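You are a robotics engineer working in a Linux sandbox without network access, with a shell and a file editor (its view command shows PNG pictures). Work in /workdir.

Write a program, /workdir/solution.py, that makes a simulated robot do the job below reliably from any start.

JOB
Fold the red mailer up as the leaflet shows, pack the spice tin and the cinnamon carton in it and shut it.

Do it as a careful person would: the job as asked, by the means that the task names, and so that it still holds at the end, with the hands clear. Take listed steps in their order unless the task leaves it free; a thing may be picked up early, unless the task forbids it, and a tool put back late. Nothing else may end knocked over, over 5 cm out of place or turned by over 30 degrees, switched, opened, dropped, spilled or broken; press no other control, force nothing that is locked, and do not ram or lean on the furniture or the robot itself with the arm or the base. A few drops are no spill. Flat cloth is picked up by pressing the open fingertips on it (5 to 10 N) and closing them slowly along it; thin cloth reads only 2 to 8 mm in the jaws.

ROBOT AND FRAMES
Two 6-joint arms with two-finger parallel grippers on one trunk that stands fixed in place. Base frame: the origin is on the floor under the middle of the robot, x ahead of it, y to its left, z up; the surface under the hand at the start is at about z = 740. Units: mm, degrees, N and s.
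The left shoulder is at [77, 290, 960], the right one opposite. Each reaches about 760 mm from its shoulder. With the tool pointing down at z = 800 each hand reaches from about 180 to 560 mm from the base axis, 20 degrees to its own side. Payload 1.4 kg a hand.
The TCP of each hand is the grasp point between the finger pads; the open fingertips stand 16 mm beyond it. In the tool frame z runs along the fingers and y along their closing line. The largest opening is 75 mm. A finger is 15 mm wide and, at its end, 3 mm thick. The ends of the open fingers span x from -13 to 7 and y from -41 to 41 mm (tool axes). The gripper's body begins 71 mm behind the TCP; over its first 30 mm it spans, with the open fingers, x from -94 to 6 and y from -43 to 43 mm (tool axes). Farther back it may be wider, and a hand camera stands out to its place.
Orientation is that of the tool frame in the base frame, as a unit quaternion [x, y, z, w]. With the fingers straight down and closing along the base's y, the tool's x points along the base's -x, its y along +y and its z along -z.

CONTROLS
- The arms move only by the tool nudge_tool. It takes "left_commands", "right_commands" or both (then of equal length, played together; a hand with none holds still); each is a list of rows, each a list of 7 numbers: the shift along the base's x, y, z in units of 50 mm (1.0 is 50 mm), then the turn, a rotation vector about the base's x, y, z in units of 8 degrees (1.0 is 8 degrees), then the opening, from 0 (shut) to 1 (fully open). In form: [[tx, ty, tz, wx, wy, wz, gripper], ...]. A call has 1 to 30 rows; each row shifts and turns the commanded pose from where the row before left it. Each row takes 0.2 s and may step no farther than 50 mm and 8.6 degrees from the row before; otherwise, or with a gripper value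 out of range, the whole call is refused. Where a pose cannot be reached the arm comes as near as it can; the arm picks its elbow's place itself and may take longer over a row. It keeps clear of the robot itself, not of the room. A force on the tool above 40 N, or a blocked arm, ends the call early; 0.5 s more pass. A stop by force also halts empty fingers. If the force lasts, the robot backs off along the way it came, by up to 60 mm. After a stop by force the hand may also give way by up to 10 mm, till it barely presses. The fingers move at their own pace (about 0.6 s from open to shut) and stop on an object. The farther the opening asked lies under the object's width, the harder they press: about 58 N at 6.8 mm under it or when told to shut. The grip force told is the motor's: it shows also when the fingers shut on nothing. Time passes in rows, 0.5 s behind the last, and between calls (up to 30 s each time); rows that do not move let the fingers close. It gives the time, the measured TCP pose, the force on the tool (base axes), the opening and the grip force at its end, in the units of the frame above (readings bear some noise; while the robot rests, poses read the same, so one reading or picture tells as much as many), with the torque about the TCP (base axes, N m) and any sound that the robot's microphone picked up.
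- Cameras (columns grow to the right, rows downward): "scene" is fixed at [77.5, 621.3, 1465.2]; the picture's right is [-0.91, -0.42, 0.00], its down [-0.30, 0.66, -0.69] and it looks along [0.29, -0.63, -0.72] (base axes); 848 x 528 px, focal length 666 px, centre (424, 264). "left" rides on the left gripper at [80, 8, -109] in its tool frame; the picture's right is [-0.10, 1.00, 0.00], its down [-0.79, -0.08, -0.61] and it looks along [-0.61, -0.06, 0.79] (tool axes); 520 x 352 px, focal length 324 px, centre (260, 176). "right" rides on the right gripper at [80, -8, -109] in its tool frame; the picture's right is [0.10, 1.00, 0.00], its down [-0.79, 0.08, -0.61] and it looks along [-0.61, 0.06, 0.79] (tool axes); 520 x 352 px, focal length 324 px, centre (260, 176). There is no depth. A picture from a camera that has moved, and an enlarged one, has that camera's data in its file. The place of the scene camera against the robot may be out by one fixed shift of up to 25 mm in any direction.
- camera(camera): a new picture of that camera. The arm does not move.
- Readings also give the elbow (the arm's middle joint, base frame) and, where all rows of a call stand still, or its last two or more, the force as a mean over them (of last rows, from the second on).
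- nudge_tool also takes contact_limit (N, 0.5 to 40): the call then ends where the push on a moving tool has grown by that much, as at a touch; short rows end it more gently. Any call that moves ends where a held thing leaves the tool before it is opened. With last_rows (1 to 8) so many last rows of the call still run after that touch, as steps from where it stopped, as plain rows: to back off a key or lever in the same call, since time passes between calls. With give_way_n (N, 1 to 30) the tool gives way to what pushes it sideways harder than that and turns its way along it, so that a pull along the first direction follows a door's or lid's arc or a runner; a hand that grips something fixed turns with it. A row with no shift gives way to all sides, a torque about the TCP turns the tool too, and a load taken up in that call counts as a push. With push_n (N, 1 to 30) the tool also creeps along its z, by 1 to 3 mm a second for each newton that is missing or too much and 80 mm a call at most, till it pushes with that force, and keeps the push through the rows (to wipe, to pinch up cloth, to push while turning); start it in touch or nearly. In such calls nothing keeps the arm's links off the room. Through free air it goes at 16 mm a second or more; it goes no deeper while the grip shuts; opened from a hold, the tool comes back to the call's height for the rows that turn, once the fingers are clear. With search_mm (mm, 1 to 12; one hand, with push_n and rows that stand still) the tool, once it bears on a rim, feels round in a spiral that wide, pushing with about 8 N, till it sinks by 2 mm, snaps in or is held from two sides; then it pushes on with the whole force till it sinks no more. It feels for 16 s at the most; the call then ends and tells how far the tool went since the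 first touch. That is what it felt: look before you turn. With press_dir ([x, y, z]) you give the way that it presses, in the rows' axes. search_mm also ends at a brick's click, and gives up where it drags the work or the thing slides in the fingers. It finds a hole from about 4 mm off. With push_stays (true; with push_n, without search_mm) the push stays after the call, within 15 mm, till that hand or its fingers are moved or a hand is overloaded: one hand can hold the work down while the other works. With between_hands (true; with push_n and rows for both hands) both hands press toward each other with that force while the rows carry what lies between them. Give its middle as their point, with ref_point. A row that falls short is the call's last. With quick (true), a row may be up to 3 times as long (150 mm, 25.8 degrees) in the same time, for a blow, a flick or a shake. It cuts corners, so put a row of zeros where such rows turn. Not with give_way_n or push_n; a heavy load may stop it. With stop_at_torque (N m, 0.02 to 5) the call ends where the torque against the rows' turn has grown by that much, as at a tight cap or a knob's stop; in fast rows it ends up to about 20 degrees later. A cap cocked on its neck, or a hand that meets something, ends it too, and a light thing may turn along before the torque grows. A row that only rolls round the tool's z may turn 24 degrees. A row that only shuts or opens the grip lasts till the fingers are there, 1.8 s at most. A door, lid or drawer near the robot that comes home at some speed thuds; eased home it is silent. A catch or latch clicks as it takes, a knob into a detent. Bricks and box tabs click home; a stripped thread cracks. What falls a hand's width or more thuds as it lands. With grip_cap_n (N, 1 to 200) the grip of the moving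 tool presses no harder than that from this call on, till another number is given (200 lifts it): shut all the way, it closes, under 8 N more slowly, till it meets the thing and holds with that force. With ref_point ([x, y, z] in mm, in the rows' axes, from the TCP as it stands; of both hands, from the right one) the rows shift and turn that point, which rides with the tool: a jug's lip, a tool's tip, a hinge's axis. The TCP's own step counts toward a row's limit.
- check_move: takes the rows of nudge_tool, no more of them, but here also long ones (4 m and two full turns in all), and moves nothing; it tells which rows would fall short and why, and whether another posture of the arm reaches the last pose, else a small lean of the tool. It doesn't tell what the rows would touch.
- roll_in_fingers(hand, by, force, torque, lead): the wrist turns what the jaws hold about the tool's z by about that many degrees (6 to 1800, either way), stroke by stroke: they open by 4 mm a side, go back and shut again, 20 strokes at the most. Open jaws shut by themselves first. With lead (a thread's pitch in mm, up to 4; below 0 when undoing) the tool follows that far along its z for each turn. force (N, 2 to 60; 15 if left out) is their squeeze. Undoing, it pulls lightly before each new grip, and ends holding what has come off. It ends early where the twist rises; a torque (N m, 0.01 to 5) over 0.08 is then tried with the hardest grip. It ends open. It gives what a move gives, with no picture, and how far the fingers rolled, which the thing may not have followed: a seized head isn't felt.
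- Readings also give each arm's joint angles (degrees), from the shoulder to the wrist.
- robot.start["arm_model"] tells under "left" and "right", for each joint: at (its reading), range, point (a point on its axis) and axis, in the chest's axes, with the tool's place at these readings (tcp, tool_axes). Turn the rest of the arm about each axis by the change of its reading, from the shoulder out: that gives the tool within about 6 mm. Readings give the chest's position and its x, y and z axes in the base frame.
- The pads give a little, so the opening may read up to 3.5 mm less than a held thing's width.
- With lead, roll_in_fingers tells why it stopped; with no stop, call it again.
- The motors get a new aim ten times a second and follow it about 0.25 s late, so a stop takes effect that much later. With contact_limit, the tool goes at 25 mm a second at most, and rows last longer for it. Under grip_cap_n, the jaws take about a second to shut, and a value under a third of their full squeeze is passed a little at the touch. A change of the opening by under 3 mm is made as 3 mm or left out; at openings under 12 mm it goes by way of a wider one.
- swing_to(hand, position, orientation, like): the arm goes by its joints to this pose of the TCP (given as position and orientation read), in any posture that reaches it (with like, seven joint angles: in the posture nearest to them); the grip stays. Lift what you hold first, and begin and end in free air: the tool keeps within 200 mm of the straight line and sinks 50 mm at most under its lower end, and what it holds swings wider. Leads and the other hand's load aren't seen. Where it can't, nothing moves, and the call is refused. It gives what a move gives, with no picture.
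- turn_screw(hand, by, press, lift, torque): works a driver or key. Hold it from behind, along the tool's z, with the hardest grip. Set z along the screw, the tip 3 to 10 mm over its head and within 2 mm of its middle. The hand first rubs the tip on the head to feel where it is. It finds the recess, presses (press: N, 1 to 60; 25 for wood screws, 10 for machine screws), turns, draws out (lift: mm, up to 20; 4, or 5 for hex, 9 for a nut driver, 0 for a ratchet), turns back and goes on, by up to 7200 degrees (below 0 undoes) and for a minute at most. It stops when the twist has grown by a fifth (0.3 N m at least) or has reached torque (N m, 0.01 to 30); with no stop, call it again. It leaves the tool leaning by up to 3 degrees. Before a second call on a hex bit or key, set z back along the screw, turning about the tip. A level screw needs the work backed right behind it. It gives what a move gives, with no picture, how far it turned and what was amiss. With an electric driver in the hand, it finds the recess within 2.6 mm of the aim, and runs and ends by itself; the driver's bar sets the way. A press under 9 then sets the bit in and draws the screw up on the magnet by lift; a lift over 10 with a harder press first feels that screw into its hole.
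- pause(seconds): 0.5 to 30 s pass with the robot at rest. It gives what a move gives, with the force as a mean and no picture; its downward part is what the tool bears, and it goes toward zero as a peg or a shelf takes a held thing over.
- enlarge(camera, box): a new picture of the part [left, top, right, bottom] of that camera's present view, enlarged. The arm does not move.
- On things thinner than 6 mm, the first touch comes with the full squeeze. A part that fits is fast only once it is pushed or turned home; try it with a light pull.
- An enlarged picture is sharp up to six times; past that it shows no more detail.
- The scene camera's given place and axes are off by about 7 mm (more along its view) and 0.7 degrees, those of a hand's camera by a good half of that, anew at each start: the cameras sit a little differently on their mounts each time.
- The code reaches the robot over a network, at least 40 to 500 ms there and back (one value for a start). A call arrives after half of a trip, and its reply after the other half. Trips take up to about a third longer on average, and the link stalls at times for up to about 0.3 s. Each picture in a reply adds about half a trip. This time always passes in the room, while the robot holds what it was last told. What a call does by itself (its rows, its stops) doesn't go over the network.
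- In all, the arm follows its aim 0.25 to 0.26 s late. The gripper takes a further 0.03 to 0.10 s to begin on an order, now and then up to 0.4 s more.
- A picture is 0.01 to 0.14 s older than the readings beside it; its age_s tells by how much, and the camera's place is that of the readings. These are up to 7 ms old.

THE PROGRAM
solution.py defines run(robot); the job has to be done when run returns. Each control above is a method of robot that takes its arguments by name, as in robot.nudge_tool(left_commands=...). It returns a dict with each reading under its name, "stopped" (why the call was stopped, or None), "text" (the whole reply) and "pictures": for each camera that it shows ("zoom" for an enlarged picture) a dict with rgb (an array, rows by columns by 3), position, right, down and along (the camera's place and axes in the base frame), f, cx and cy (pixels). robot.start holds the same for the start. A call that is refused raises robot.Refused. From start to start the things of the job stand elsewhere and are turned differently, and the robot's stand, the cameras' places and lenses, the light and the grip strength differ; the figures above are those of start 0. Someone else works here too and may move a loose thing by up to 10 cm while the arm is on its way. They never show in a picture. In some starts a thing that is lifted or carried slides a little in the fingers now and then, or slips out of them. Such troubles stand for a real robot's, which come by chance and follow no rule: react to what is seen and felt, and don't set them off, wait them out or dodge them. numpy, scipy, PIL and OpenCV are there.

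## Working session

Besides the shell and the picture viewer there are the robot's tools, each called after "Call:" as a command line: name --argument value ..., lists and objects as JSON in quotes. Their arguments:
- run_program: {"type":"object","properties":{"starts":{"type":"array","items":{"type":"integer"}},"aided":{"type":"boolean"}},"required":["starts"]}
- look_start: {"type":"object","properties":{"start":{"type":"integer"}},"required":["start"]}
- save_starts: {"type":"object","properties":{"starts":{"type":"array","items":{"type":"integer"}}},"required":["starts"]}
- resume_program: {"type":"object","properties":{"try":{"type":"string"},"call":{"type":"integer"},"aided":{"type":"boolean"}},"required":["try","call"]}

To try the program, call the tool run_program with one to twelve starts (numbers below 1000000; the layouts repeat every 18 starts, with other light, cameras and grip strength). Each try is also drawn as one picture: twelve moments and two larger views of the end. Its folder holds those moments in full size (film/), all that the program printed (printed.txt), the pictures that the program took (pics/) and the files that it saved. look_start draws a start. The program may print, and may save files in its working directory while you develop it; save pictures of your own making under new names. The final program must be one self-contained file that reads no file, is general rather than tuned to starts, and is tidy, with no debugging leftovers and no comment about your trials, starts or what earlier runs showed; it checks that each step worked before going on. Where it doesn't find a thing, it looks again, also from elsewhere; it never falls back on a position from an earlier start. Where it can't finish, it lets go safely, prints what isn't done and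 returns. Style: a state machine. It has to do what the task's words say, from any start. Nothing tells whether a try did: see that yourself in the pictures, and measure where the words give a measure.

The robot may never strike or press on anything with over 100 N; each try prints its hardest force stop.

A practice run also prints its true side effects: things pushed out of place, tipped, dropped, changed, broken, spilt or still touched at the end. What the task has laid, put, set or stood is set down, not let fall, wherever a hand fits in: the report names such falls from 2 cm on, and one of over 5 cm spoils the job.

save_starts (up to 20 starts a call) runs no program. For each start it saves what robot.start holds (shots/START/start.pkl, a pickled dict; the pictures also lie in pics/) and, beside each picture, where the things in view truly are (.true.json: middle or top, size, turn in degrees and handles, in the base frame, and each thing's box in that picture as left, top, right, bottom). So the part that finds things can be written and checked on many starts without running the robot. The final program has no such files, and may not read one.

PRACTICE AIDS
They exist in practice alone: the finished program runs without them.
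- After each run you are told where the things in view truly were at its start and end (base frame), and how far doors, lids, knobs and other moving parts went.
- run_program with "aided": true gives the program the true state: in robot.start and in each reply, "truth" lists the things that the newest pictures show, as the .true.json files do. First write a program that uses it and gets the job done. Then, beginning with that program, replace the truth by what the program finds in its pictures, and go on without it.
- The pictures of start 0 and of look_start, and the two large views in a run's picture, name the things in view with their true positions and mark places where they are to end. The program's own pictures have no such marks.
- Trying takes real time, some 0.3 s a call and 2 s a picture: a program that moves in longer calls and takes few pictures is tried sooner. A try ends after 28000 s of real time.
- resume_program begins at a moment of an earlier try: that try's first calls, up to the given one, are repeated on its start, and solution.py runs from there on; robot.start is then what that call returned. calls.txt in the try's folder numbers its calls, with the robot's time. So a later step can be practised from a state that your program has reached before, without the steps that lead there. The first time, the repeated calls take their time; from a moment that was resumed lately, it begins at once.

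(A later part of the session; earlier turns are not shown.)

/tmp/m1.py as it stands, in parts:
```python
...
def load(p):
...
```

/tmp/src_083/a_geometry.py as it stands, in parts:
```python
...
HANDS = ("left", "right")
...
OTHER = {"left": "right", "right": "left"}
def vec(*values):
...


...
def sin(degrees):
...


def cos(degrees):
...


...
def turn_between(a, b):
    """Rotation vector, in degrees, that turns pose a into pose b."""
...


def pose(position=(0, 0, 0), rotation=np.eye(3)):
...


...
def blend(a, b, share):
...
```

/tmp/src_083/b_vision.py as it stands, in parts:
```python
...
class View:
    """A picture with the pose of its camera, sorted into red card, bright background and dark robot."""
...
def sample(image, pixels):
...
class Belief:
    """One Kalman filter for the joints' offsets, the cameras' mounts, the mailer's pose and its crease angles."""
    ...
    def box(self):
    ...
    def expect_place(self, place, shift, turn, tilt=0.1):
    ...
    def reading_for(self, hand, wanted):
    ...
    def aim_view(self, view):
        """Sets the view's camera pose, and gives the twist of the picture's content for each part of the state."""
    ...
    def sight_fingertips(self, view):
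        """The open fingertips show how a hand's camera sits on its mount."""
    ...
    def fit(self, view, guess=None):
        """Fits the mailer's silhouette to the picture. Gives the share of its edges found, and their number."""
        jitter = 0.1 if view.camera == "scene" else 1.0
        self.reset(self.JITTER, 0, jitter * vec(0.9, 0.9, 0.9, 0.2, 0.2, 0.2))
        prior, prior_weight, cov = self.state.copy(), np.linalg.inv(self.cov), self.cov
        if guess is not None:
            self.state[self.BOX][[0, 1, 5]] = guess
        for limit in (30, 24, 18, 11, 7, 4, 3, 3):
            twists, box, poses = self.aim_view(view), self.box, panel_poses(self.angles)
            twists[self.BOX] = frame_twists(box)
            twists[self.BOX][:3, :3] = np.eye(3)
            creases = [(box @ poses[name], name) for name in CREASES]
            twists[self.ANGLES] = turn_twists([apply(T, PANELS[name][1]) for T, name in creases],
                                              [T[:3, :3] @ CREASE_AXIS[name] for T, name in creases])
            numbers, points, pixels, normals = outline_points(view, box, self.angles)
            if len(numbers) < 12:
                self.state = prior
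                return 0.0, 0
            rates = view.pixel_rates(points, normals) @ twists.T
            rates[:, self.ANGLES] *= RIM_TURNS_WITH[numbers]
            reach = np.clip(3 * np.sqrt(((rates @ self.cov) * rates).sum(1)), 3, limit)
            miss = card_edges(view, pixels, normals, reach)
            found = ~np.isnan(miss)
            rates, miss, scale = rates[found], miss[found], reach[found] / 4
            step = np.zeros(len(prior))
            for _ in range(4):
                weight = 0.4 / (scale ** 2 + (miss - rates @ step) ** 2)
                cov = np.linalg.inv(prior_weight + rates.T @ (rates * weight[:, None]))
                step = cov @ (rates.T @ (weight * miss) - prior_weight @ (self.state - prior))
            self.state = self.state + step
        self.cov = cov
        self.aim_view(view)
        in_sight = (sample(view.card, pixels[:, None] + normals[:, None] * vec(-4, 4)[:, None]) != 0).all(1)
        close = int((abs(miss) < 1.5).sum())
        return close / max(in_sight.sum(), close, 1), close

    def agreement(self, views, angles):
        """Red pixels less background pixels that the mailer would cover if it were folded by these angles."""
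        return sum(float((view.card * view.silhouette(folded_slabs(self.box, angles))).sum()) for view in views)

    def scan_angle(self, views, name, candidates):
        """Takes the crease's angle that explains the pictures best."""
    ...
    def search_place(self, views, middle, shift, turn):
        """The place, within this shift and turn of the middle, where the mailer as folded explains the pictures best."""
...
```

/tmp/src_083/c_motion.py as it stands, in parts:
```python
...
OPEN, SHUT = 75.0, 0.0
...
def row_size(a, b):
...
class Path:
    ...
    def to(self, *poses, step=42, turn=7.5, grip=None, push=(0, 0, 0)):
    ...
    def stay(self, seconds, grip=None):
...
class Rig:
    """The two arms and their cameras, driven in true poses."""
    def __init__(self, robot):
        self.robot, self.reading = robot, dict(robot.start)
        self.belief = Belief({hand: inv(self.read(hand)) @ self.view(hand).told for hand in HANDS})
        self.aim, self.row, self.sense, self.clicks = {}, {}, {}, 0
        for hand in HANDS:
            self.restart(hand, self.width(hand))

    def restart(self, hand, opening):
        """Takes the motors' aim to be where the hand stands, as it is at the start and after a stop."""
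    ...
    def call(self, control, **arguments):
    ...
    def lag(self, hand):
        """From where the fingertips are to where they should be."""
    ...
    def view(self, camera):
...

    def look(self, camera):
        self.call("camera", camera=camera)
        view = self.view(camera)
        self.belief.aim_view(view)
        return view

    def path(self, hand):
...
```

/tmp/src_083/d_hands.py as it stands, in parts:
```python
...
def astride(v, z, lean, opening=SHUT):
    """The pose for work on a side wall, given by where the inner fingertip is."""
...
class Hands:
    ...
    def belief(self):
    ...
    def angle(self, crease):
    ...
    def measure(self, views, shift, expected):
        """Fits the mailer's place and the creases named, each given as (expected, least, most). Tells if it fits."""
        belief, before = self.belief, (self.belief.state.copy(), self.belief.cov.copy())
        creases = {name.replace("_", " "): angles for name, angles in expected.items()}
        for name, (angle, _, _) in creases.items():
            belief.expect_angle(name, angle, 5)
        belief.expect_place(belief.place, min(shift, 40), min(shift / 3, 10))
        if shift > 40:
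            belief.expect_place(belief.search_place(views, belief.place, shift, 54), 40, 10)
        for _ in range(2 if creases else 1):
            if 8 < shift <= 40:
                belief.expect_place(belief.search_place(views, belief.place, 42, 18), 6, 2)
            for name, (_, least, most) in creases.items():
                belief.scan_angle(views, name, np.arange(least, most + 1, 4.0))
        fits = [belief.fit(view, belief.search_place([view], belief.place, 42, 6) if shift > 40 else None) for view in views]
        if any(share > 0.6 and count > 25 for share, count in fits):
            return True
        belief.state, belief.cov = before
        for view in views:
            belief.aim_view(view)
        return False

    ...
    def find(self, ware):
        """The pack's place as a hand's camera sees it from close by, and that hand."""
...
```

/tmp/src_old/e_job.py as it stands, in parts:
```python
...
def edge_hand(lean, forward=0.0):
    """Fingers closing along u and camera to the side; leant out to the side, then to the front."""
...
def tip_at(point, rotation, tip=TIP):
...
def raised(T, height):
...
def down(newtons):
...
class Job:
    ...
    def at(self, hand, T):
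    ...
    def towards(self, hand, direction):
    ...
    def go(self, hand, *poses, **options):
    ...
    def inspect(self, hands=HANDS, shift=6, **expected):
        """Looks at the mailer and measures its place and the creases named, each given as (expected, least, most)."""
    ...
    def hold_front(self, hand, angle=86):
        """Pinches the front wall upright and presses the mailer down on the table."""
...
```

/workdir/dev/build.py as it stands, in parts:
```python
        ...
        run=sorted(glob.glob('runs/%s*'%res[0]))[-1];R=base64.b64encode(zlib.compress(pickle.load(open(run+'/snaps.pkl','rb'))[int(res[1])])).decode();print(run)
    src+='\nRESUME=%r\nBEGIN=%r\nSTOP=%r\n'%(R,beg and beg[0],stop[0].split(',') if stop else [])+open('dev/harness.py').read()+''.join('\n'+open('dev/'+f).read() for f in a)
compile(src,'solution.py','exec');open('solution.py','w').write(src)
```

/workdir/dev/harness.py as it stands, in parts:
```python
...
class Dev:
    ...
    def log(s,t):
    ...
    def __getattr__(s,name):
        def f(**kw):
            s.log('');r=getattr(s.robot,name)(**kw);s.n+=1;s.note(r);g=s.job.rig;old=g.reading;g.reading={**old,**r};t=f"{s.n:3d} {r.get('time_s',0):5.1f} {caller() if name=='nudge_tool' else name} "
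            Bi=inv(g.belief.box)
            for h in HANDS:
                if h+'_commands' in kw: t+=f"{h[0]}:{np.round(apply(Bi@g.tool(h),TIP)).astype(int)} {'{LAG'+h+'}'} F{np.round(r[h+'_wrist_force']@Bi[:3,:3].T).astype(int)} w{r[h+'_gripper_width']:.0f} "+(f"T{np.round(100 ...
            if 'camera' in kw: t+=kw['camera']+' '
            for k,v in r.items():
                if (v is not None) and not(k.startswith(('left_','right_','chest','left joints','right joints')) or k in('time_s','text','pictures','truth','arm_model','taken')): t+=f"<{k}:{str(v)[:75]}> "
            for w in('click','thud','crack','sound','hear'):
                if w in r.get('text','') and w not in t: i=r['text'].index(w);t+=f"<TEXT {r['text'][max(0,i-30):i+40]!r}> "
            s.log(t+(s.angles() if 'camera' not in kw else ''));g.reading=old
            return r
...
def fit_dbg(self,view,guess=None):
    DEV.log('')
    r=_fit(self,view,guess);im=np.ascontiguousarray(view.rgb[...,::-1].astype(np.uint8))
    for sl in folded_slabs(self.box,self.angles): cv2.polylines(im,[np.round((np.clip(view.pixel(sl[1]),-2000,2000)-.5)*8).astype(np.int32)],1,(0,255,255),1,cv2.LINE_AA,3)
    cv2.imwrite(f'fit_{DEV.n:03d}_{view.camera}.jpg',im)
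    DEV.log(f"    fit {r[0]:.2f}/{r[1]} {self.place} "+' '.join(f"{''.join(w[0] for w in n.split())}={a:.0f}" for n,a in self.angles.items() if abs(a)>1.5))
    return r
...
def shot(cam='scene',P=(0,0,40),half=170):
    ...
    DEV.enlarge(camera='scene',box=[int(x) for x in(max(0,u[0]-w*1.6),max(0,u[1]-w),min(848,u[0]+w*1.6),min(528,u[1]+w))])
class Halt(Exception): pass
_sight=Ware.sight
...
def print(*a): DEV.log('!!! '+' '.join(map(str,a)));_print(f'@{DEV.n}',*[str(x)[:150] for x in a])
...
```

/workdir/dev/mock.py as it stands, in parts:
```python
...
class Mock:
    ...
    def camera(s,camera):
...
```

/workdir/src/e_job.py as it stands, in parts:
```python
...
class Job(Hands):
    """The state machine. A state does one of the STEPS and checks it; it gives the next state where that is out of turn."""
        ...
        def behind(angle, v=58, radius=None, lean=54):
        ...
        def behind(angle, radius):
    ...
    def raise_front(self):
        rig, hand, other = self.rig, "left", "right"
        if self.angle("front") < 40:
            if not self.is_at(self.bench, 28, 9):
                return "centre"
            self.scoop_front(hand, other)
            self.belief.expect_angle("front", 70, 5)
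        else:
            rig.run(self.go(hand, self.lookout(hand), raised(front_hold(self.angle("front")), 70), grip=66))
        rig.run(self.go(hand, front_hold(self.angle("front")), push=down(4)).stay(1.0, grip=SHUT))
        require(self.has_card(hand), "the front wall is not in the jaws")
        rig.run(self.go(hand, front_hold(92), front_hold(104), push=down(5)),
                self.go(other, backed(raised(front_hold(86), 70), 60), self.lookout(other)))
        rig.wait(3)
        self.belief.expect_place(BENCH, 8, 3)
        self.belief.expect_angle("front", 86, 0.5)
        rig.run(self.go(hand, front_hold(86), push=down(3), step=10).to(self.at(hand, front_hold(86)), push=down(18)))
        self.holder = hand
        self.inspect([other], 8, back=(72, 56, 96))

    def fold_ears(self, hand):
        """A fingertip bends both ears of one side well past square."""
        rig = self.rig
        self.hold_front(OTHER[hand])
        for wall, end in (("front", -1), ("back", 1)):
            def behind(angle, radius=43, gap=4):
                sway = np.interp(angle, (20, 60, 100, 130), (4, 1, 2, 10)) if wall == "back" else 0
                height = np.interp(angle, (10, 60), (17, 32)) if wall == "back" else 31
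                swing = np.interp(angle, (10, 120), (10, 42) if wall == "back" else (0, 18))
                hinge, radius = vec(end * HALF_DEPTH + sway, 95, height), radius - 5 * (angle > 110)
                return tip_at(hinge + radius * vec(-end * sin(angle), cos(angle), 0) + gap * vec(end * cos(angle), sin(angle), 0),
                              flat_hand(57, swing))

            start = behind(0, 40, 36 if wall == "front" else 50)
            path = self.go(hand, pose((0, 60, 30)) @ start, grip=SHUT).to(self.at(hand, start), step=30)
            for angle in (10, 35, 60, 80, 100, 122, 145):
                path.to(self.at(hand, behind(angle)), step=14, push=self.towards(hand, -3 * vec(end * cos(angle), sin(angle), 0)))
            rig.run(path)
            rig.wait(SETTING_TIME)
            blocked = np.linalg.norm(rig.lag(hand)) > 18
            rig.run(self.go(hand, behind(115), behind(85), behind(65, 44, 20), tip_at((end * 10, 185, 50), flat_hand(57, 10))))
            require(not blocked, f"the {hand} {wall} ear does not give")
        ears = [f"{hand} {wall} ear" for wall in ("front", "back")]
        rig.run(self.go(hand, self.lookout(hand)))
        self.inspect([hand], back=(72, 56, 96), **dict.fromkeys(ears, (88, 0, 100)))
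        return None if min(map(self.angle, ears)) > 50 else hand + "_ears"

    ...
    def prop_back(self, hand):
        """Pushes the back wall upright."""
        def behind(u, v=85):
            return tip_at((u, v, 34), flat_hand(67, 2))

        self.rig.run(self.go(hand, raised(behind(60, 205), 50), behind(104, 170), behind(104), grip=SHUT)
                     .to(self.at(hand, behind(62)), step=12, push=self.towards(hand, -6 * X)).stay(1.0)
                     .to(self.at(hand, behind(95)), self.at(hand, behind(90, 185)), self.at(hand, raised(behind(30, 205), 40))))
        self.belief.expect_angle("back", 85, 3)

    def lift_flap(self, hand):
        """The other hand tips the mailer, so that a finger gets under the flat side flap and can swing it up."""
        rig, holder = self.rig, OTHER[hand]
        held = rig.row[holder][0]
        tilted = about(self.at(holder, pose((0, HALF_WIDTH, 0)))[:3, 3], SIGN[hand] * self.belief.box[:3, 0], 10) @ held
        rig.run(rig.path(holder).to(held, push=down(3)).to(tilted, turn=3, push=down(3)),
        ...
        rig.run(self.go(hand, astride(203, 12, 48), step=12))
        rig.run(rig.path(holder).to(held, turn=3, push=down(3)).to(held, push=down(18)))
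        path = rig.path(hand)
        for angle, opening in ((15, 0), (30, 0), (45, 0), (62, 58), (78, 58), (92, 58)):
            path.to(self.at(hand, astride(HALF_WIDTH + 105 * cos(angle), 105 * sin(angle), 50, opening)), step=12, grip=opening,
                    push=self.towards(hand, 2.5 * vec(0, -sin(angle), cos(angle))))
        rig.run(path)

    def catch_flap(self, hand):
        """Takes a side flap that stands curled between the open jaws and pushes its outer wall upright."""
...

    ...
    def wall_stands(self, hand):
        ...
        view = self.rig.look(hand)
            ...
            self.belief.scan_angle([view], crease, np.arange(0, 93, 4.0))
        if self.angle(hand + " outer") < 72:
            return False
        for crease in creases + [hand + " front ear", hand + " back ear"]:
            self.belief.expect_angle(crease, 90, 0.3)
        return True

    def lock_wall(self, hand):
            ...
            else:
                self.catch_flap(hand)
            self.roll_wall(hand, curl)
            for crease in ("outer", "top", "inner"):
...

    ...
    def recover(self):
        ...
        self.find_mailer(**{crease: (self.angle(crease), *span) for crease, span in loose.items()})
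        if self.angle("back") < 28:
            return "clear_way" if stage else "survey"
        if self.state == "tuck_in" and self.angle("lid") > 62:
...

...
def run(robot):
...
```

```bash
cd /workdir; ls dev; cat dev/mk2.sh; sed -n 1,60p dev/mock.py; cat runs/083_start71/pics/005_left.json
```

```text
a1.py
a10.py
a11.py
a2.py
a3.py
a4.py
a5.py
a6.py
a7.py
a8.py
a9.py
build.py
cl.py
e1.py
e2.py
e3.py
e4.py
e5.py
e6.py
geo0.py
hand.py
harness.py
ld.py
lib0.py
mk.py
mk2.sh
mock.py
model.py
mont.py
pnp.pkl
pnp.py
pr.py
r1.py
rect.py
t1.py
tk.sh
tr.sh
w.py
x1.py
x10.py
x11.py
x12.py
x13.py
x2.py
x3.py
x4.py
x5.py
x6.py
x7.py
x8.py
x9.py
#!/bin/bash
# parallel mock on all (or given) starts
cd /workdir; S=(${@:-$(seq 0 17)}); h=$(( (${#S[@]}+1)/2 ))
OMP_NUM_THREADS=1 MOCKDIR=/tmp/mock python3 dev/mock.py ${S[@]:0:$h} > /tmp/m1.txt 2>&1 &
OMP_NUM_THREADS=1 MOCKDIR=/tmp/mock2 python3 dev/mock.py ${S[@]:$h} > /tmp/m2.txt 2>&1; wait
cat /tmp/m1.txt /tmp/m2.txt | python3 -c "
import sys,re,collections
d=collections.OrderedDict();ok=[]
for l in sys.stdin:
    l=l.rstrip()
    m=re.match(r'start (\d+) (\d+)s',l)
    if m: ok.append(m[1]+':'+m[2]+'s');continue
    m=re.match(r'(\D+?) (\d+:-?\d+@.*)',l)
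    if m: d.setdefault(m[1],[]).extend(m[2].split())
    elif not re.match(r'\d+s \d+ calls',l): print(l)
print(*ok)
for k,v in d.items(): print(k,*sorted(v,key=lambda x:float(x.split(':')[1].split('@')[0]))[:5],'(%d)'%len(v))
"
"""mock.py start [start ...]: runs solution.py against an ideal kinematic robot and reports tight clearances"""
import sys,os,pickle,json,numpy as np,cv2
sys.dont_write_bytecode=True
G={'__name__':'sol'};exec(compile(open('/workdir/solution.py').read(),'/workdir/solution.py','exec'),G);globals().update({k:v for k,v in G.items() if not k.startswith('__') and k!='print'})
exec(open('/workdir/dev/hand.py').read());G['STIFFNESS']=G['STIFFNESS']*1e6
class Mock:
    class Refused(Exception): pass
    def __init__(s,n):
        s.start=pickle.load(open(f'/workdir/shots/{n}/start.pkl','rb'));s.start.pop('truth',None);s.r={k:v for k,v in s.start.items() if k!='pictures'}
        tr={t['name']:t for c in('scene','left','right') for t in json.load(open(f'/workdir/shots/{n}/pics/000_{c}.true.json'))['things']}
        m=tr['red mailer'];s.B0=pose((*m['centre'][:2],740),rot(Z,m['yaw']+90));s.items={k:[pose(tr[k]['centre'],rot(Z,tr[k]['yaw'])),tr[k]['size']] for k in('spice tin','cinnamon carton')}
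        s.T={h:pose(s.r[h+'_position'],Rotation.from_quat(s.r[h+'_orientation']).as_matrix()) for h in HANDS};s.w={h:75. for h in HANDS}
        s.M={h:inv(s.T[h])@View(h,s.start['pictures'][h]).told for h in HANDS};s.t=0;s.worst={};s.held={};s.pics=0
    def reply(s,**k):
        r=dict(time_s=s.t,stopped=None,heard='click',text='',pictures={})
        for h in HANDS: r.update({h+'_position':s.T[h][:3,3].tolist(),h+'_orientation':Rotation.from_matrix(s.T[h][:3,:3]).as_quat().tolist(),h+'_gripper_width':max(s.w[h],s.items[s.held[h][0]][1][1]-1 if h in s.held else 2.5),h+'_wrist_force':[0,0,0],h+'_ft_torque':[0,0,0],h+'_finger_force':0})
        return {**r,**k}
    def note(s,what,d):
        f=sys._getframe();names=[]
        while f: 
            if f.f_code.co_filename.endswith('solution.py'): names.append(f.f_code.co_name)
            f=f.f_back
        names=[n for n in names if n not in('f','call','run','send','braced','try_run','step','traced','work','carry')]
        k=('/'.join(names[::-1]),what)
        if d<s.worst.get(k,(1e9,))[0]: s.worst[k]=(d,G['DEV'].n+1)
    def nudge_tool(s,**kw):
        n=max(len(kw.get(h+'_commands',[])) for h in HANDS);assert 1<=n<=30;g=G['DEV'].job.rig
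        for i in range(n):
            for h in HANDS:
                if h+'_commands' in kw:
                    c=np.array(kw[h+'_commands'][i]);assert np.linalg.norm(c[:3])<=1 and np.linalg.norm(c[3:6])*8<=8.6 and 0<=c[6]<=1
                    w0=s.w[h];s.T[h]=pose(s.T[h][:3,3]+50*c[:3],rot(c[3:6],8)@s.T[h][:3,:3]);s.w[h]=75*c[6]
                    if s.w[h]>44 and h in s.held: T=s.items[s.held.pop(h)[0]][0];T[:3,:3]=rot(Z,np.degrees(np.arctan2(T[1,0],T[0,0])));T[2,3]=750+2.8*(abs(T[1,3])<100)
                    elif h not in s.held and s.w[h]<40 and w0>45:
                        for k,(T,sz) in s.items.items():
                            if np.linalg.norm(T[:3,3]-s.T[h][:3,3])<30: s.held[h]=(k,inv(s.T[h])@T)
                    if s.w[h]<5 and h not in s.held:
                        for k,(T,sz) in s.items.items():
                            if box_dist(apply(inv(T),apply(g.belief.true_tool(h,s.T[h]),TIP))[None],0,np.array(sz)/2)[0]<9: T[:2,3]+=50*c[:2]*(abs(c[2])<.1)
                    if h in s.held: s.items[s.held[h][0]][0]=s.T[h]@s.held[h][1]
            P={h:hand_points(h,s.T[h],s.w[h]) for h in HANDS}
            for h in HANDS:
                if h+'_commands' not in kw: continue
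                p,far=P[h];s.note(h+' reach',arm_posture(h,s.T[h])[0]*4)
                s.note(h+' table',p[far,2].min()-740)
                s.note(h+' plate',box_dist(p,vec(20,0,855),vec(130,445,22)).min())
                s.note(h+' leaflet',np.where(abs(p[:,1])<330,(np.vstack(np.concatenate(folded_slabs(s.B0,{}),1))[:,0].max()+15+np.minimum(p[:,2]-740,300)*.55-p[:,0])*.87,999).min())
                if g.belief.place.any() and g.belief.angles['back']>60:
                    Ps=panel_poses(g.belief.angles);d=1e9
                    for nm in('lid','tuck','left wing','right wing'):
                        q=apply(inv(g.belief.box@Ps[nm]),p);ol=PANELS[nm][3];q=q[(abs(q[:,2])<25)&(q[:,:2]>ol.min(0)-20).all(1)&(q[:,:2]<ol.max(0)+20).all(1)]
                        if len(q):
                            e=np.array([-cv2.pointPolygonTest(np.float32(ol),(float(a),float(b)),True) for a,b in q[:,:2]]);d=min(d,np.hypot(np.maximum(e,0),q[:,2]-1.4).min())
                    s.note(h+' lid',d)
                for k,(T,sz) in s.items.items():
                    if h not in s.held: s.note(h+' '+k,box_dist(apply(inv(T),p[far]),0,np.array(sz)/2).min())
            s.note('hands',cKDTree(P['left'][0]).query(P['right'][0])[0].min())
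        s.t+=.2*n+.7;return s.reply()
    def pause(s,seconds): s.t+=seconds+.2;return s.reply()
    def enlarge(s,camera,box): return s.reply()
{"position": [259.9, 146.4, 1111.1], "right": [0.0944, 0.9955, -0.0011], "down": [0.7801, -0.0734, 0.6214], "along": [0.6185, -0.0595, -0.7835], "f": 324.1, "cx": 260.0, "cy": 176.0, "age_s": 0.1}
```

```bash
cd /workdir; python3 - <<'P'
import re
def sub(f,a,b):
    s=open(f).read();assert s.count(a)==1,(f,a,s.count(a));open(f,'w').write(s.replace(a,b))
sub('src/b_vision.py','''        """Fits the mailer's silhouette to the picture. Gives the share of its edges found, and their number."""''',
'''        """Fits the mailer's silhouette to the picture. Gives how many of its edge points agree; a poor fit is dropped."""''')
sub('src/b_vision.py','''                self.state = prior
                return 0.0, 0
''','''                self.state = prior
                return 0
''')
sub('src/b_vision.py','''        self.cov = cov
        self.aim_view(view)
        in_sight = (sample(view.card, pixels[:, None] + normals[:, None] * vec(-4, 4)[:, None]) != 0).all(1)
        close = int((abs(miss) < 1.5).sum())
        return close / max(in_sight.sum(), close, 1), close
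''','''        in_sight = (sample(view.card, pixels[:, None] + normals[:, None] * vec(-4, 4)[:, None]) != 0).all(1)
        close = int((abs(miss) < 1.5).sum())
        if close > max(0.55 * in_sight.sum(), 12):
            self.cov = cov
        else:
            self.state, close = prior, 0
        self.aim_view(view)
        return close
''')
sub('src/d_hands.py','''        fits = [belief.fit(view, belief.search_place([view], belief.place, 42, 6) if shift > 40 else None) for view in views]
        if any(share > 0.6 and count > 25 for share, count in fits):
            return True
''','''        views = sorted(views, key=lambda view: -(view.card > 0).sum())
        counts = [shift > 40 and belief.fit(view, belief.search_place([view], belief.place, 42, 6)) or belief.fit(view) for view in views]
        if max(counts) > 25:
            return True
''')
sub('src/c_motion.py','''    def look(self, camera):
        self.call("camera", camera=camera)
''','''    def true_up(self, hand):
        """In free air a hand stands where it is told to, so a clear miss is an error in what its aim is taken to be."""
        read, wanted, aim = self.read(hand), self.belief.reading_for(hand, self.row[hand][0]), self.aim[hand]
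        if (row_size(read, wanted) > (4.5, 1.5)).any():
            self.aim[hand] = blend(aim, pose((aim + read - wanted)[:3, 3], read[:3, :3] @ wanted[:3, :3].T @ aim[:3, :3]), 0.8)

    def look(self, camera):
        self.call("camera", camera=camera)
        if camera in HANDS:
            self.true_up(camera)
''')
sub('src/d_hands.py','''        for hand in HANDS:
            if np.linalg.norm(rig.lag(hand)) > 12:
                rig.restart(hand, OPEN)
''','')
sub('dev/harness.py','''DEV.log(f"    fit {r[0]:.2f}/{r[1]} {self.place} "''','''DEV.log(f"    fit {view.camera[0]}{r} {self.place} "''')
sub('dev/harness.py','''t+=f"<{k}:{str(v)[:75]}> "''','''t+=f"<{k[:22]}:{str(v)[:75] if 'reach' not in k else str(v)[:30]+'..'+str(v)[str(v).find('short by'):][:150]}> "''')
s=open('dev/harness.py').read()
s=s.replace("class Halt(","""_true_up=Rig.true_up
def true_up_dbg(self,hand):
    DEV.log('');a=self.aim[hand];_true_up(self,hand)
    if a is not self.aim[hand]: DEV.log(f"    trued {hand} {(self.aim[hand]-a)[:3,3]} {turn_between(a,self.aim[hand])}")
Rig.true_up=true_up_dbg
class Halt(""")
open('dev/harness.py','w').write(s)
P
cat > dev/sv.py <<'P'
"""replays the survey's vision on earlier runs' pictures"""
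import sys,glob,json,os,re,numpy as np,cv2
G={'__name__':'sol'};exec(''.join(open(f).read() for f in sorted(glob.glob('src/*.py'))),G);globals().update({k:v for k,v in G.items() if not k.startswith('__')})
np.set_printoptions(precision=1,suppress=True)
import pickle
def pic(r,n):
    d=json.load(open(f'{r}/pics/{n}.json'));d['rgb']=cv2.imread(f'{r}/pics/{n}.png')[...,::-1];return d
for r in sys.argv[1:]:
    try: sn=pickle.load(open(r+'/snaps.pkl','rb'));d=pickle.loads(sn[0])
    except Exception: continue
    if not os.path.exists(r+'/pics/007_scene.png'): continue
    h=Hands.__new__(Hands);h.rig=Rig.__new__(Rig);b=h.rig.belief=Belief(d['belief']['told_mount'])
    for n,c in(('002_left','left'),('003_right','right')): b.sight_fingertips(View(c,pic(r,n)))
    vs=[View(c,pic(r,n)) for n,c in(('005_left','left'),('006_right','right'),('007_scene','scene'))]
    for v in vs: b.aim_view(v)
    b.expect_place((380,0,0),40,10);out=[];f=Belief.fit
    def fit(s,v,g=None): x=f(s,v,g);out.append(f'{v.camera[0]}{x}');return x
    Belief.fit=fit;ok=h.measure(vs,224,{});Belief.fit=f
    m=d['truth']['red mailer'];print(r[5:],ok,*out,'err',b.place-(*m['centre'][:2],m['yaw']+90),'J',abs(b.state[:12]).max().round(1))
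P
OMP_NUM_THREADS=1 python3 dev/sv.py runs/083* runs/076* 2>&1 | tail -30
```

```text
083_start55 True r158 s256 l96 err [ 1.5 -3.1  0.6] J 1.6
083_start56 True l143 r111 s246 err [ 0.1 -2.6 -0.1] J 3.0
083_start57 True l204 r140 s220 err [ 2.6 -0.6 -0.5] J 3.3
083_start58 True l236 r201 s290 err [ 5.6  0.3 -0.5] J 1.1
083_start62 True r162 l153 s220 err [1.4 0.9 0.1] J 2.8
083_start63 True l153 r136 s175 err [-14.4   1.4  -0.2] J 4.0
083_start64 True r162 l116 s240 err [ 8.2 -1.9  0.3] J 1.8
083_start67 True l259 r211 s299 err [ 0.3 -2.6 -0.9] J 1.8
083_start70 True l153 r114 s175 err [-1.2  1.7 -0.4] J 3.4
083_start71 True r207 l111 s230 err [ 5.6 -1.7 -0.3] J 3.9
076_start36 True r151 l151 s204 err [ 3.6 -4.7 -0.9] J 2.4
076_start43 True l152 r144 s293 err [1.5 1.1 0.8] J 3.2
076_start47 True l187 r136 s292 err [-1.5 -2.6 -0.1] J 1.3
076_start50 True r167 l93 s197 err [-10.1   2.6  -0.1] J 2.8
076_start51 True l172 r152 s304 err [ 0.9 -3.4 -0.1] J 2.4
```

```bash
cd /workdir; cat > /tmp/sub.py <<'P'
def sub(f,a,b,n=1):
    f='/workdir/'+f;s=open(f).read();assert s.count(a)==n,(f,a,s.count(a));open(f,'w').write(s.replace(a,b))
P
python3 - <<'P'
import sys;sys.path.insert(0,'/tmp');from sub import sub
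E='src/e_job.py'
sub(E,'''        self.inspect([other], 8, back=(72, 56, 96))
''','''        self.inspect([other], 8, back=(72, 20, 96))
''')
sub(E,'''        self.hold_front(OTHER[hand])
        for wall, end in''','''        self.hold_front(OTHER[hand])
        if self.angle("back") < 52:
            self.prop_back(hand)
        for wall, end in''')
sub(E,'''self.inspect([hand], back=(72, 56, 96), **dict''','''self.inspect([hand], back=(72, 20, 96), **dict''')
sub(E,'''        self.rig.run(self.go(hand, raised(behind(60, 205), 50), behind(104, 170), behind(104), grip=SHUT)
''','''        start = np.interp(self.angle("back"), (24, 36, 56), (185, 140, 104))
        self.rig.run(self.go(hand, raised(behind(60, 205), 50), behind(start, 170), behind(start), grip=SHUT)
''')
sub(E,'''        held = rig.row[holder][0]
        tilted''','''        held, before, sideways = rig.row[holder][0], rig.lag(holder), self.belief.box[:3, 1]
        tilted''')
sub(E,'''.to(held, push=down(18)))
        path = rig.path(hand)
''','''.to(held, push=down(18)))
        self.belief.expect_place(self.belief.place + sideways * (sideways @ (before - rig.lag(holder))), 3, 1)
        path = rig.path(hand)
''')
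sub(E,'''        if self.angle(hand + " outer") < 72:
            return False
''','''        if self.angle(hand + " outer") < 72:
            self.measure([view], 8, {})
            return False
''')
sub(E,'''        if self.angle("back") < 28:
            return "clear_way"''','''        if self.angle("back") < 28 and not self.creased:
            return "clear_way"''')
P
cat > dev/x14.py <<'P'
def roll_wall(self, hand, curl):
    rig = self.rig
    def jaws(*where): return self.at(hand, astride(*where))
    path = rig.path(hand)
    for roll, lean, opening, newtons in ((22, 56, 58, 4), (45, 56, 59, 5), (68, 46, 59, 5), (90, 32, 57, 4), (106, 25, 53, 4),
                                         (122, 17, 46, 4), (137, 9, 38, 3), (152, 2, 29, 2), (163, 2, 20, 0), (172, 5, 13, 0)):
        v, z = vec(95, 66) + 44 * vec(-sin(roll), cos(roll)) + 4 * vec(cos(roll), sin(roll))
        if curl < 60 or roll > 60:
            push = -newtons * (roll > curl - 15) * vec(0, cos(min(roll, 90)), sin(min(roll, 90)))
            path.to(jaws(v, z, lean, opening), step=6, turn=4, grip=opening, push=self.towards(hand, push))
        if roll in (45, 90, 122, 152):
            rig.run(path);path = rig.path(hand)
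    rig.run(path.to(jaws(90, 27, 7, 9), turn=3, grip=SHUT).stay(1.2))
    c=rig.clicks
    DEV.log('V1 hard grip')
    for lean in (0,-7, -14, -20):
        rig.run(rig.path(hand).to(jaws(91, 26, lean, 9 - 0.4 * lean), turn=3, push=down(16)).stay(0.4),grip_cap_n=200)
    for k,(cap,n) in enumerate(((20,24),(12,20),(32,28))):
        if rig.clicks>c: break
        DEV.log(f'V2 slide {cap} {n}')
        rig.run(rig.path(hand).to(jaws(89, 34, 0, 14), turn=4,grip=14).stay(0.4),grip_cap_n=cap)
        rig.run(rig.path(hand).stay(1.2,grip=SHUT))
        rig.run(rig.path(hand).to(jaws(91, 26, 0, 9), turn=3, push=down(n)).stay(0.4))
        for lean in (-7, -14):
            rig.run(rig.path(hand).to(jaws(91, 24, lean, 9 - 0.4 * lean), turn=3, push=down(n)).stay(0.4))
    rig.run(rig.path(hand).to(jaws(91, 28, -20, 17), grip=36).stay(0.6).to(jaws(79, 30, 0, 36), turn=4)
            .to(jaws(78, 110, 0, 36), step=30), grip_cap_n=200)
    raise Halt
Job.roll_wall=roll_wall
P
python3 dev/build.py x14.py --resume 083_start55 252
```

```text
runs/083_start55
```

Call:
resume_program --try "083_start55" --call 252 --aided true

```text
start 55: the program ran to its end; ended at 640 s after 42 calls; force stops 2, the hardest at 40 N; side effects: none; picture: runs/084_start55/film.png
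truly, at the start (base frame, mm): red mailer middle [302.0, -53.0, 741.0], turned -106.0 degrees; spice tin middle [483.0, 158.0, 750.0], turned -15.0 degrees; red mailer inside top [306.0, -55.0, 743.0], turned -106.0 degrees; cinnamon carton middle [423.0, -343.0, 750.0], turned -88.0 degrees; red mailer right back ear middle [355.0, -195.0, 741.0], turned to 0.0 degrees (shut 90.0, open 0.0); red mailer right outer wall middle [266.0, -179.0, 741.0], turned to -0.0 degrees (shut 90.0, open 0.0); red mailer right wall top middle [256.0, -214.0, 741.0], turned to 0.0 degrees (shut 90.0, open 0.0); red mailer right lid wing middle [446.0, -211.0, 741.0], turned to 0.0 degrees (shut 90.0, open 0.0); red mailer right inner wall middle [246.0, -248.0, 741.0], turned to 0.0 degrees (shut 90.0, open 0.0); red mailer back wall middle [390.0, -79.0, 741.0], turned to -0.0 degrees (shut 90.0, open 0.0); red mailer lid middle [477.0, -104.0, 741.0], turned to -0.0 degrees (shut 90.0, open 0.0); red mailer right front ear middle [182.0, -145.0, 741.0], turned to -0.0 degrees (shut 90.0, open 0.0); red mailer front wall middle [215.0, -28.0, 741.0], turned to 0.0 degrees (shut 90.0, open 0.0); red mailer tuck flap middle [559.0, -128.0, 741.0], turned to -0.0 degrees (shut 90.0, open 0.0); red mailer left back ear middle [423.0, 38.0, 741.0], turned to 0.0 degrees (shut 90.0, open 0.0); red mailer left lid wing middle [508.0, 3.0, 741.0], turned to 0.0 degrees (shut 90.0, open 0.0)
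truly, at the end (base frame, mm): red mailer middle [390.0, 7.0, 741.0], turned -91.0 degrees; spice tin middle [518.0, 313.0, 750.0], turned -15.0 degrees; red mailer inside top [394.0, 7.0, 743.0], turned -91.0 degrees; cinnamon carton middle [414.0, -383.0, 750.0], turned -87.0 degrees; red mailer left lid wing middle [469.0, 117.0, 863.0], turned to 0.0 degrees (shut 90.0, open 0.0); red mailer right lid wing middle [465.0, -105.0, 863.0], turned to 2.2 degrees (shut 90.0, open 0.0); red mailer left inner wall middle [391.0, 117.0, 812.0], turned to 76.2 degrees (shut 90.0, open 0.0); red mailer tuck flap middle [481.0, 5.0, 948.0], turned to 0.5 degrees (shut 90.0, open 0.0); red mailer left wall top middle [391.0, 145.0, 796.0], turned to 28.1 degrees (shut 90.0, open 0.0); red mailer left front ear middle [335.0, 104.0, 782.0], turned to 85.8 degrees (shut 90.0, open 0.0); red mailer right front ear middle [332.0, -92.0, 782.0], turned to 79.7 degrees (shut 90.0, open 0.0); red mailer lid middle [468.0, 6.0, 862.0], turned to -0.2 degrees (shut 90.0, open 0.0); red mailer left outer wall middle [391.0, 125.0, 767.0], turned to 52.1 degrees (shut 90.0, open 0.0); red mailer left back ear middle [429.0, 101.0, 776.0], turned to 89.4 degrees (shut 90.0, open 0.0); red mailer right back ear middle [426.0, -92.0, 776.0], turned to 82.0 degrees (shut 90.0, open 0.0); red mailer right wall top middle [387.0, -160.0, 742.0], turned to 0.1 degrees (shut 90.0, open 0.0)
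truly, parts that move: red mailer right back ear turns from 90 (shut) to 0 (open) degrees: 0 at the start, -19 to 143.3 on the way, 82 at the end; red mailer right outer wall turns from 90 (shut) to 0 (open) degrees: -0 at the start, -0 to 9 on the way, 0.3 at the end; red mailer right wall top turns from 90 (shut) to 0 (open) degrees: 0 at the start, -0.1 to 0.4 on the way, 0.1 at the end; red mailer right lid wing turns from 90 (shut) to 0 (open) degrees: 0 at the start, 0 to 41.6 on the way, 2.2 at the end; red mailer right inner wall turns from 90 (shut) to 0 (open) degrees: 0 at the start, -0.2 to 0 on the way, -0 at the end; red mailer back wall turns from 90 (shut) to 0 (open) degrees: -0 at the start, -0 to 144.6 on the way, 82.3 at the end; red mailer lid turns from 90 (shut) to 0 (open) degrees: -0 at the start, -0.6 to 7.4 on the way, -0.2 at the end; red mailer right front ear turns from 90 (shut) to 0 (open) degrees: -0 at the start, -0 to 158.3 on the way, 79.7 at the end
@284 Could not lock the left wall: a move ended early: stopped in row 2 (left hand): the force on the tool passed its limit at 40 N (the readings are from 
again {'centre': 5, 'crease_back': 3, 'left_ears': 2, 'left_wall': 7}
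```

```bash
cd /workdir; dev/tr.sh last 0 999 150
```

```text
--- left_wall @252
253 prop_back l:[59 194 51] lag[1 1 3] F[6 3 -4] w0 [391 -1 1] BW=84 carton[414 -383 750 -87 0] FW=84 LBE=89 LFE=89 LIW=77 LOW=52 LWT=30 RBE=82 RFE=91
254 prop_back l:[30 204 74] lag[0 1 0] F[4 2 -2] w0 [391 -1 1]
255 wall_stands l:[-49 124 151] lag[-1 1 -1] F[-4 3 0] w74 [391 -1 1]
fit l127 [389.1 2.5 1.4] f=86 b=84 lbe=82 lo=51 lt=57 li=49 rfe=95 rbe=83 rw=2
257 catch_flap l:[-23 82 69] lag[1 0 2] F[0 3 -1] w75 [391 -1 742 0] LBE=90 LOW=90
258 roll_wall l:[-19 79 54] lag[-3 -4 1] F[0 2 -2] w56 [393 -3 0] LFE=94 LOW=88
259 roll_wall l:[-24 82 34] lag[2 -4 6] F[-3 4 2] w46 [393 -3 0] LBE=89 LFE=89 LIW=98 LOW=85 LWT=35
260 roll_wall l:[-25 86 26] lag[3 -1 2] F[-3 2 2] w29 [393 -3 0] LIW=112 LOW=89 LWT=43
261 roll_wall l:[-24 97 26] lag[2 -2 0] F[1 -6 -1] w9 [393 -2 742 0] LIW=122 LOW=90 LWT=57
V1 hard grip
262 roll_wall l:[-27 96 22] lag[5 -1 4] F[-2 3 15] w8 [393 -2 0] LIW=120 LWT=60
263 roll_wall l:[-27 96 21] lag[5 1 5] F[-3 10 16] w10 [393 -2 0]
264 roll_wall l:[-28 97 21] lag[6 1 7] F[-3 11 15] w14 [393 -2 0] LIW=118 LWT=62
265 roll_wall l:[-28 99 20] lag[6 0 9] F[-1 11 13] w19 [393 -2 0]
V2 slide 20 24
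266 roll_wall l:[-26 96 27] lag[0 0 0] F[1 0 0] w13 <stopped:stopped in row 5 (left hand): the held thing left the tool; the commanded p> <stopped in 
267 roll_wall l:[-26 96 30] lag[4 0 4] F[1 -3 -3] w13 r:[-64 -60 22] lag[-2 1 4] F[-2 -3 16] w2 [393 -2 0] LWT=52
268 roll_wall l:[-26 97 30] lag[4 -1 4] F[3 -2 0] w9 [393 -2 0] LWT=59
269 roll_wall l:[-31 99 18] lag[9 -4 8] F[-1 -1 22] w9 [393 -2 0] LWT=60
270 roll_wall l:[-31 97 17] lag[9 0 8] F[-2 5 21] w11 [393 -2 0] LIW=119
271 roll_wall l:[-30 98 16] lag[8 0 10] F[0 3 21] w16 [393 -2 0]
V2 slide 12 20
272 roll_wall l:[-33 96 16] lag[0 0 0] F[0 0 -1] w13 <stopped:stopped in row 5 (left hand): the held thing left the tool; the commanded p> <stopped in
273 roll_wall l:[-29 96 30] lag[7 0 4] F[2 -3 -2] w13 r:[-63 -60 21] lag[-3 1 4] F[1 -1 13] w3 [394 -2 -1] LIW=121 LWT=52
274 roll_wall l:[-29 97 30] lag[7 -1 4] F[1 -1 -1] w9 [394 -2 -1] LWT=59
275 roll_wall l:[-31 98 25] lag[9 -2 1] F[-2 -1 25] w8 [394 -2 -1]
276 roll_wall l:[-32 97 14] lag[10 0 10] F[-1 2 16] w12 [394 -2 -1] LIW=118 LWT=62
277 roll_wall l:[-32 99 13] lag[10 -1 13] F[-1 4 14] w17 [394 -2 -1]
V2 slide 32 28
278 roll_wall l:[-33 96 20] lag[0 0 0] F[0 -1 0] w14 <stopped:stopped in row 4 (left hand): the held thing left the tool; the commanded p> <stopped in
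279 roll_wall l:[-28 96 29] lag[6 0 5] F[1 -3 -2] w14 r:[-63 -60 21] lag[-4 1 5] F[1 1 14] w2 [395 -2 -1] LWT=52
280 roll_wall l:[-28 98 29] lag[6 -2 5] F[0 -1 -1] w8 [395 -2 742 -1] LIW=122 LWT=58
281 roll_wall l:[-36 101 19] lag[14 -5 7] F[-2 -1 30] w8 [395 -2 -1] LIW=120 LWT=60
282 roll_wall l:[-35 99 19] lag[13 -2 6] F[-3 5 29] w10 [395 -2 -1]
283 roll_wall l:[-34 99 19] lag[12 -1 7] F[-2 4 27] w15 [395 -2 -1] LIW=118 LWT=62
284 roll_wall l:[-37 103 7] lag[0 0 0] F[-1 0 1] w36 <stopped:stopped in row 2 (left hand): the force on the tool passed its limit at 40 > <stopped in
!!! Could not lock the left wall: a move ended early: stopped in row 2 (left hand): the force on the tool passed its limit at 40 N (the readings are f
--- left_wall @284
285 let_go l:[-37 107 9] lag[0 -4 -2] F[0 1 4] w50 [396 -1 742 0]
286 let_go l:[-42 96 18] lag[-6 -1 22] F[2 -1 -2] w50 <left hand out of reach:row 2 (row 2: the arm would me..short by 16.0 mm and 0.0 degrees)> [395 
287 let_go l:[-42 96 18] lag[-12 -5 38] F[2 -2 -1] w50 <left hand out of reach:row 1 (row 1: the arm would me..short by 33.0 mm and 0.0 degrees)> [395
288 let_go r:[-60 -56 23] lag[0 0 0] F[0 0 0] w2 [395 0 742 0]
289 let_go r:[-61 -57 23] lag[1 1 0] F[1 0 0] w16 [395 1 0] FW=80
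290 let_go r:[-70 -96 170] lag[4 4 3] F[0 0 -2] w16 [394 7 -2] BW=82 LIW=108 LWT=44 RFE=80
291 overview l:[-51 139 238] lag[3 0 6] F[-2 0 -1] w75 r:[-59 -144 241] lag[5 3 3] F[-5 -2 -3] w75 [390 7 -1] LFE=86 LIW=76 LOW=52 LWT=28
trued left [-2.7 0.3 -4.8] [-0.2 0.2 -0.2]
trued right [-3.6 -2.6 -2.3] [0.6 0.6 -0.3]
fit r209 [389. 7.6 0.1] f=57 b=81 lbe=84 lo=49 lt=55 li=51 rfe=94 rbe=83 rw=2
fit l184 [389.9 9.3 0.2] f=57 b=81 lbe=86 lo=51 lt=52 li=53 rfe=92 rbe=83 rw=2
fit s249 [389.6 9.6 0.2] f=57 b=81 lfe=92 lbe=85 lo=51 lt=49 li=56 rbe=84 rw=2
--- left_wall @294
--- end
```

```bash
cd /workdir; cat dev/hand.py | head -30; ls runs/084_start55/film
```

```text
from scipy.spatial import cKDTree
FSEC=[(16,-5,6,2.5),(0,-18,6,4.5),(-14,-29,6,7),(-36,-48,6,14),(-46,-62,6,18),(-54,-92,6,23),(-71,-92,6,23)]
def boxpts(x,y,z): return np.array([[a,b,c] for a in x for b in y for c in z],float)
def cyl(c,r,z,n=10): return np.array([[c[0]+r*np.cos(t),c[1]+r*np.sin(t),k] for t in np.arange(n)*2*np.pi/n for k in z])
def hand_parts(h,w):
    P=[]
    for sg in(1,-1):
        for a,b in zip(FSEC,FSEC[1:]): P.append(np.vstack([boxpts(s[1:3],[sg*w/2,sg*(w/2+s[3])],[s[0]]) for s in(a,b)]))
    cy=8*SIGN[h];L=np.linspace
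    return P+[boxpts(L(-94,6,5),L(-43,43,4),[-71,-101]),cyl([-44,0],30,L(-101,-195,5)),boxpts([70,98],[cy-12,cy+12],[-103,-131]),boxpts(L(-20,80,5),[cy-7,cy+7],[-114,-126])]
_S=np.array([[np.cos(a)*np.cos(b),np.sin(a)*np.cos(b),np.sin(b)] for a in np.arange(8)*np.pi/4 for b in(-.9,0,.9)])
def arm_parts(h,T):
    pts=arm_posture(h,T)[1];L=np.linspace
    n=arm_posture(h,T)[2][4]*SIGN[h];n=n*np.sign(np.cross(pts[4]-pts[3],np.cross(n,pts[4]-pts[3]))@(pts[3]-pts[2]))
    return [np.vstack([pts[4]+n*f+30*_S for f in(20,40,58)])]+[np.vstack([a+(b-a)*f+r*_S for f in L(0,1,n)]) for a,b,r,n in((pts[4],pts[3],38,3),(pts[3],pts[2],36,7))]
def hand_points(h,T,w):
    p=np.vstack(hand_parts(h,w));a=np.vstack(arm_parts(h,T))
    return np.vstack([apply(T,p),a]),np.r_[p[:,2]<-30,np.ones(len(a),bool)]
def box_dist(p,c,half):
    d=abs(p-c)-half;return np.linalg.norm(np.maximum(d,0),axis=1)+np.minimum(d.max(1),0)
00_0s.png
01_31s.png
02_59s.png
03_95s.png
04_121s.png
05_160s.png
06_222s.png
07_275s.png
08_345s.png
09_435s.png
10_570s.png
11_640s.png
```

```bash
cd /workdir; python3 - <<'P'
import sys;sys.path.insert(0,'/tmp');from sub import sub
E='src/e_job.py'
sub(E,'''    def catch_flap(self, hand):''','''    def crimp_flap(self, hand):
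        """The fingers' slanted edge pushes a curled flap upright and bends its narrow top over."""
        def edge_at(v, z):
            return self.at(hand, tip_at((8, v, z), edge_hand(-9, 4), vec(-20, 0, -2)))

        path = self.rig.path(hand).to(edge_at(175, 130), edge_at(175, 58), grip=SHUT).to(edge_at(140, 60), edge_at(118, 70), step=10)
        path.to(edge_at(97, 72), step=6, push=self.towards(hand, -3 * Y))
        self.braced(path.to(edge_at(93, 68), push=self.towards(hand, vec(0, -10, -22))).stay(3))
        self.braced(self.rig.path(hand).to(edge_at(99, 74), edge_at(150, 70), edge_at(175, 130), step=15))

    def catch_flap(self, hand):''')
sub(E,'''            else:
                self.catch_flap(hand)''','''            else:
                self.crimp_flap(hand)
                self.catch_flap(hand)''')
P
cat > dev/x14.py <<'P'
MAXV=8
_br=Hands.braced
def braced(self,path):
    _br(self,path);shot('scene',(0,95,50),70)
Hands.braced=braced
P
python3 dev/build.py x14.py --resume 083_start55 252 --stop pack_tin
```

```text
runs/083_start55
```

Call:
resume_program --try "083_start55" --call 252 --aided true

```text
start 55: the program ran to its end; ended at 765 s after 81 calls; force stops 0; side effects: parcel front is still touched; picture: runs/085_start55/film.png
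truly, at the start (base frame, mm): red mailer middle [302.0, -53.0, 741.0], turned -106.0 degrees; spice tin middle [483.0, 158.0, 750.0], turned -15.0 degrees; red mailer inside top [306.0, -55.0, 743.0], turned -106.0 degrees; cinnamon carton middle [423.0, -343.0, 750.0], turned -88.0 degrees; red mailer right back ear middle [355.0, -195.0, 741.0], turned to 0.0 degrees (shut 90.0, open 0.0); red mailer right outer wall middle [266.0, -179.0, 741.0], turned to -0.0 degrees (shut 90.0, open 0.0); red mailer right wall top middle [256.0, -214.0, 741.0], turned to 0.0 degrees (shut 90.0, open 0.0); red mailer right lid wing middle [446.0, -211.0, 741.0], turned to 0.0 degrees (shut 90.0, open 0.0); red mailer right inner wall middle [246.0, -248.0, 741.0], turned to 0.0 degrees (shut 90.0, open 0.0); red mailer back wall middle [390.0, -79.0, 741.0], turned to -0.0 degrees (shut 90.0, open 0.0); red mailer lid middle [477.0, -104.0, 741.0], turned to -0.0 degrees (shut 90.0, open 0.0); red mailer right front ear middle [182.0, -145.0, 741.0], turned to -0.0 degrees (shut 90.0, open 0.0); red mailer front wall middle [215.0, -28.0, 741.0], turned to 0.0 degrees (shut 90.0, open 0.0); red mailer tuck flap middle [559.0, -128.0, 741.0], turned to -0.0 degrees (shut 90.0, open 0.0); red mailer left back ear middle [423.0, 38.0, 741.0], turned to 0.0 degrees (shut 90.0, open 0.0); red mailer left lid wing middle [508.0, 3.0, 741.0], turned to 0.0 degrees (shut 90.0, open 0.0)
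truly, at the end (base frame, mm): red mailer middle [392.0, -2.0, 741.0], turned -90.0 degrees; spice tin middle [518.0, 313.0, 750.0], turned -15.0 degrees; red mailer inside top [396.0, -2.0, 743.0], turned -90.0 degrees; cinnamon carton middle [414.0, -383.0, 750.0], turned -87.0 degrees; red mailer right front ear middle [356.0, -96.0, 775.0], turned to 91.0 degrees (shut 90.0, open 0.0); red mailer front wall middle [330.0, -2.0, 774.0], turned to 83.9 degrees (shut 90.0, open 0.0); red mailer right outer wall middle [392.0, -133.0, 742.0], turned to 0.4 degrees (shut 90.0, open 0.0); red mailer left inner wall middle [393.0, 106.0, 811.0], turned to 76.9 degrees (shut 90.0, open 0.0); red mailer right back ear middle [429.0, -101.0, 776.0], turned to 82.0 degrees (shut 90.0, open 0.0); red mailer left wall top middle [393.0, 136.0, 797.0], turned to 30.2 degrees (shut 90.0, open 0.0); red mailer left front ear middle [357.0, 93.0, 775.0], turned to 89.7 degrees (shut 90.0, open 0.0); red mailer left lid wing middle [470.0, 109.0, 863.0], turned to 0.0 degrees (shut 90.0, open 0.0); red mailer back wall middle [456.0, -2.0, 774.0], turned to 81.7 degrees (shut 90.0, open 0.0); red mailer left outer wall middle [393.0, 116.0, 768.0], turned to 52.9 degrees (shut 90.0, open 0.0); red mailer right inner wall middle [391.0, -204.0, 742.0], turned to -0.0 degrees (shut 90.0, open 0.0); red mailer left back ear middle [430.0, 93.0, 776.0], turned to 88.8 degrees (shut 90.0, open 0.0)
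truly, parts that move: red mailer right back ear turns from 90 (shut) to 0 (open) degrees: 0 at the start, 0 to 82.2 on the way, 82 at the end; red mailer right outer wall turns from 90 (shut) to 0 (open) degrees: -0 at the start, -0 to 0.5 on the way, 0.4 at the end; red mailer right wall top turns from 90 (shut) to 0 (open) degrees: 0 at the start, 0 to 0 on the way, 0 at the end; red mailer right lid wing turns from 90 (shut) to 0 (open) degrees: 0 at the start, 0 to 0 on the way, 0 at the end; red mailer right inner wall turns from 90 (shut) to 0 (open) degrees: 0 at the start, 0 to 0 on the way, -0 at the end; red mailer back wall turns from 90 (shut) to 0 (open) degrees: -0 at the start, -0 to 84.2 on the way, 81.7 at the end; red mailer lid turns from 90 (shut) to 0 (open) degrees: -0 at the start, -0.6 to -0 on the way, -0.5 at the end; red mailer right front ear turns from 90 (shut) to 0 (open) degrees: -0 at the start, -0 to 91.2 on the way, 91 at the end
again {'centre': 5, 'crease_back': 3, 'left_ears': 2, 'left_wall': 9}
```

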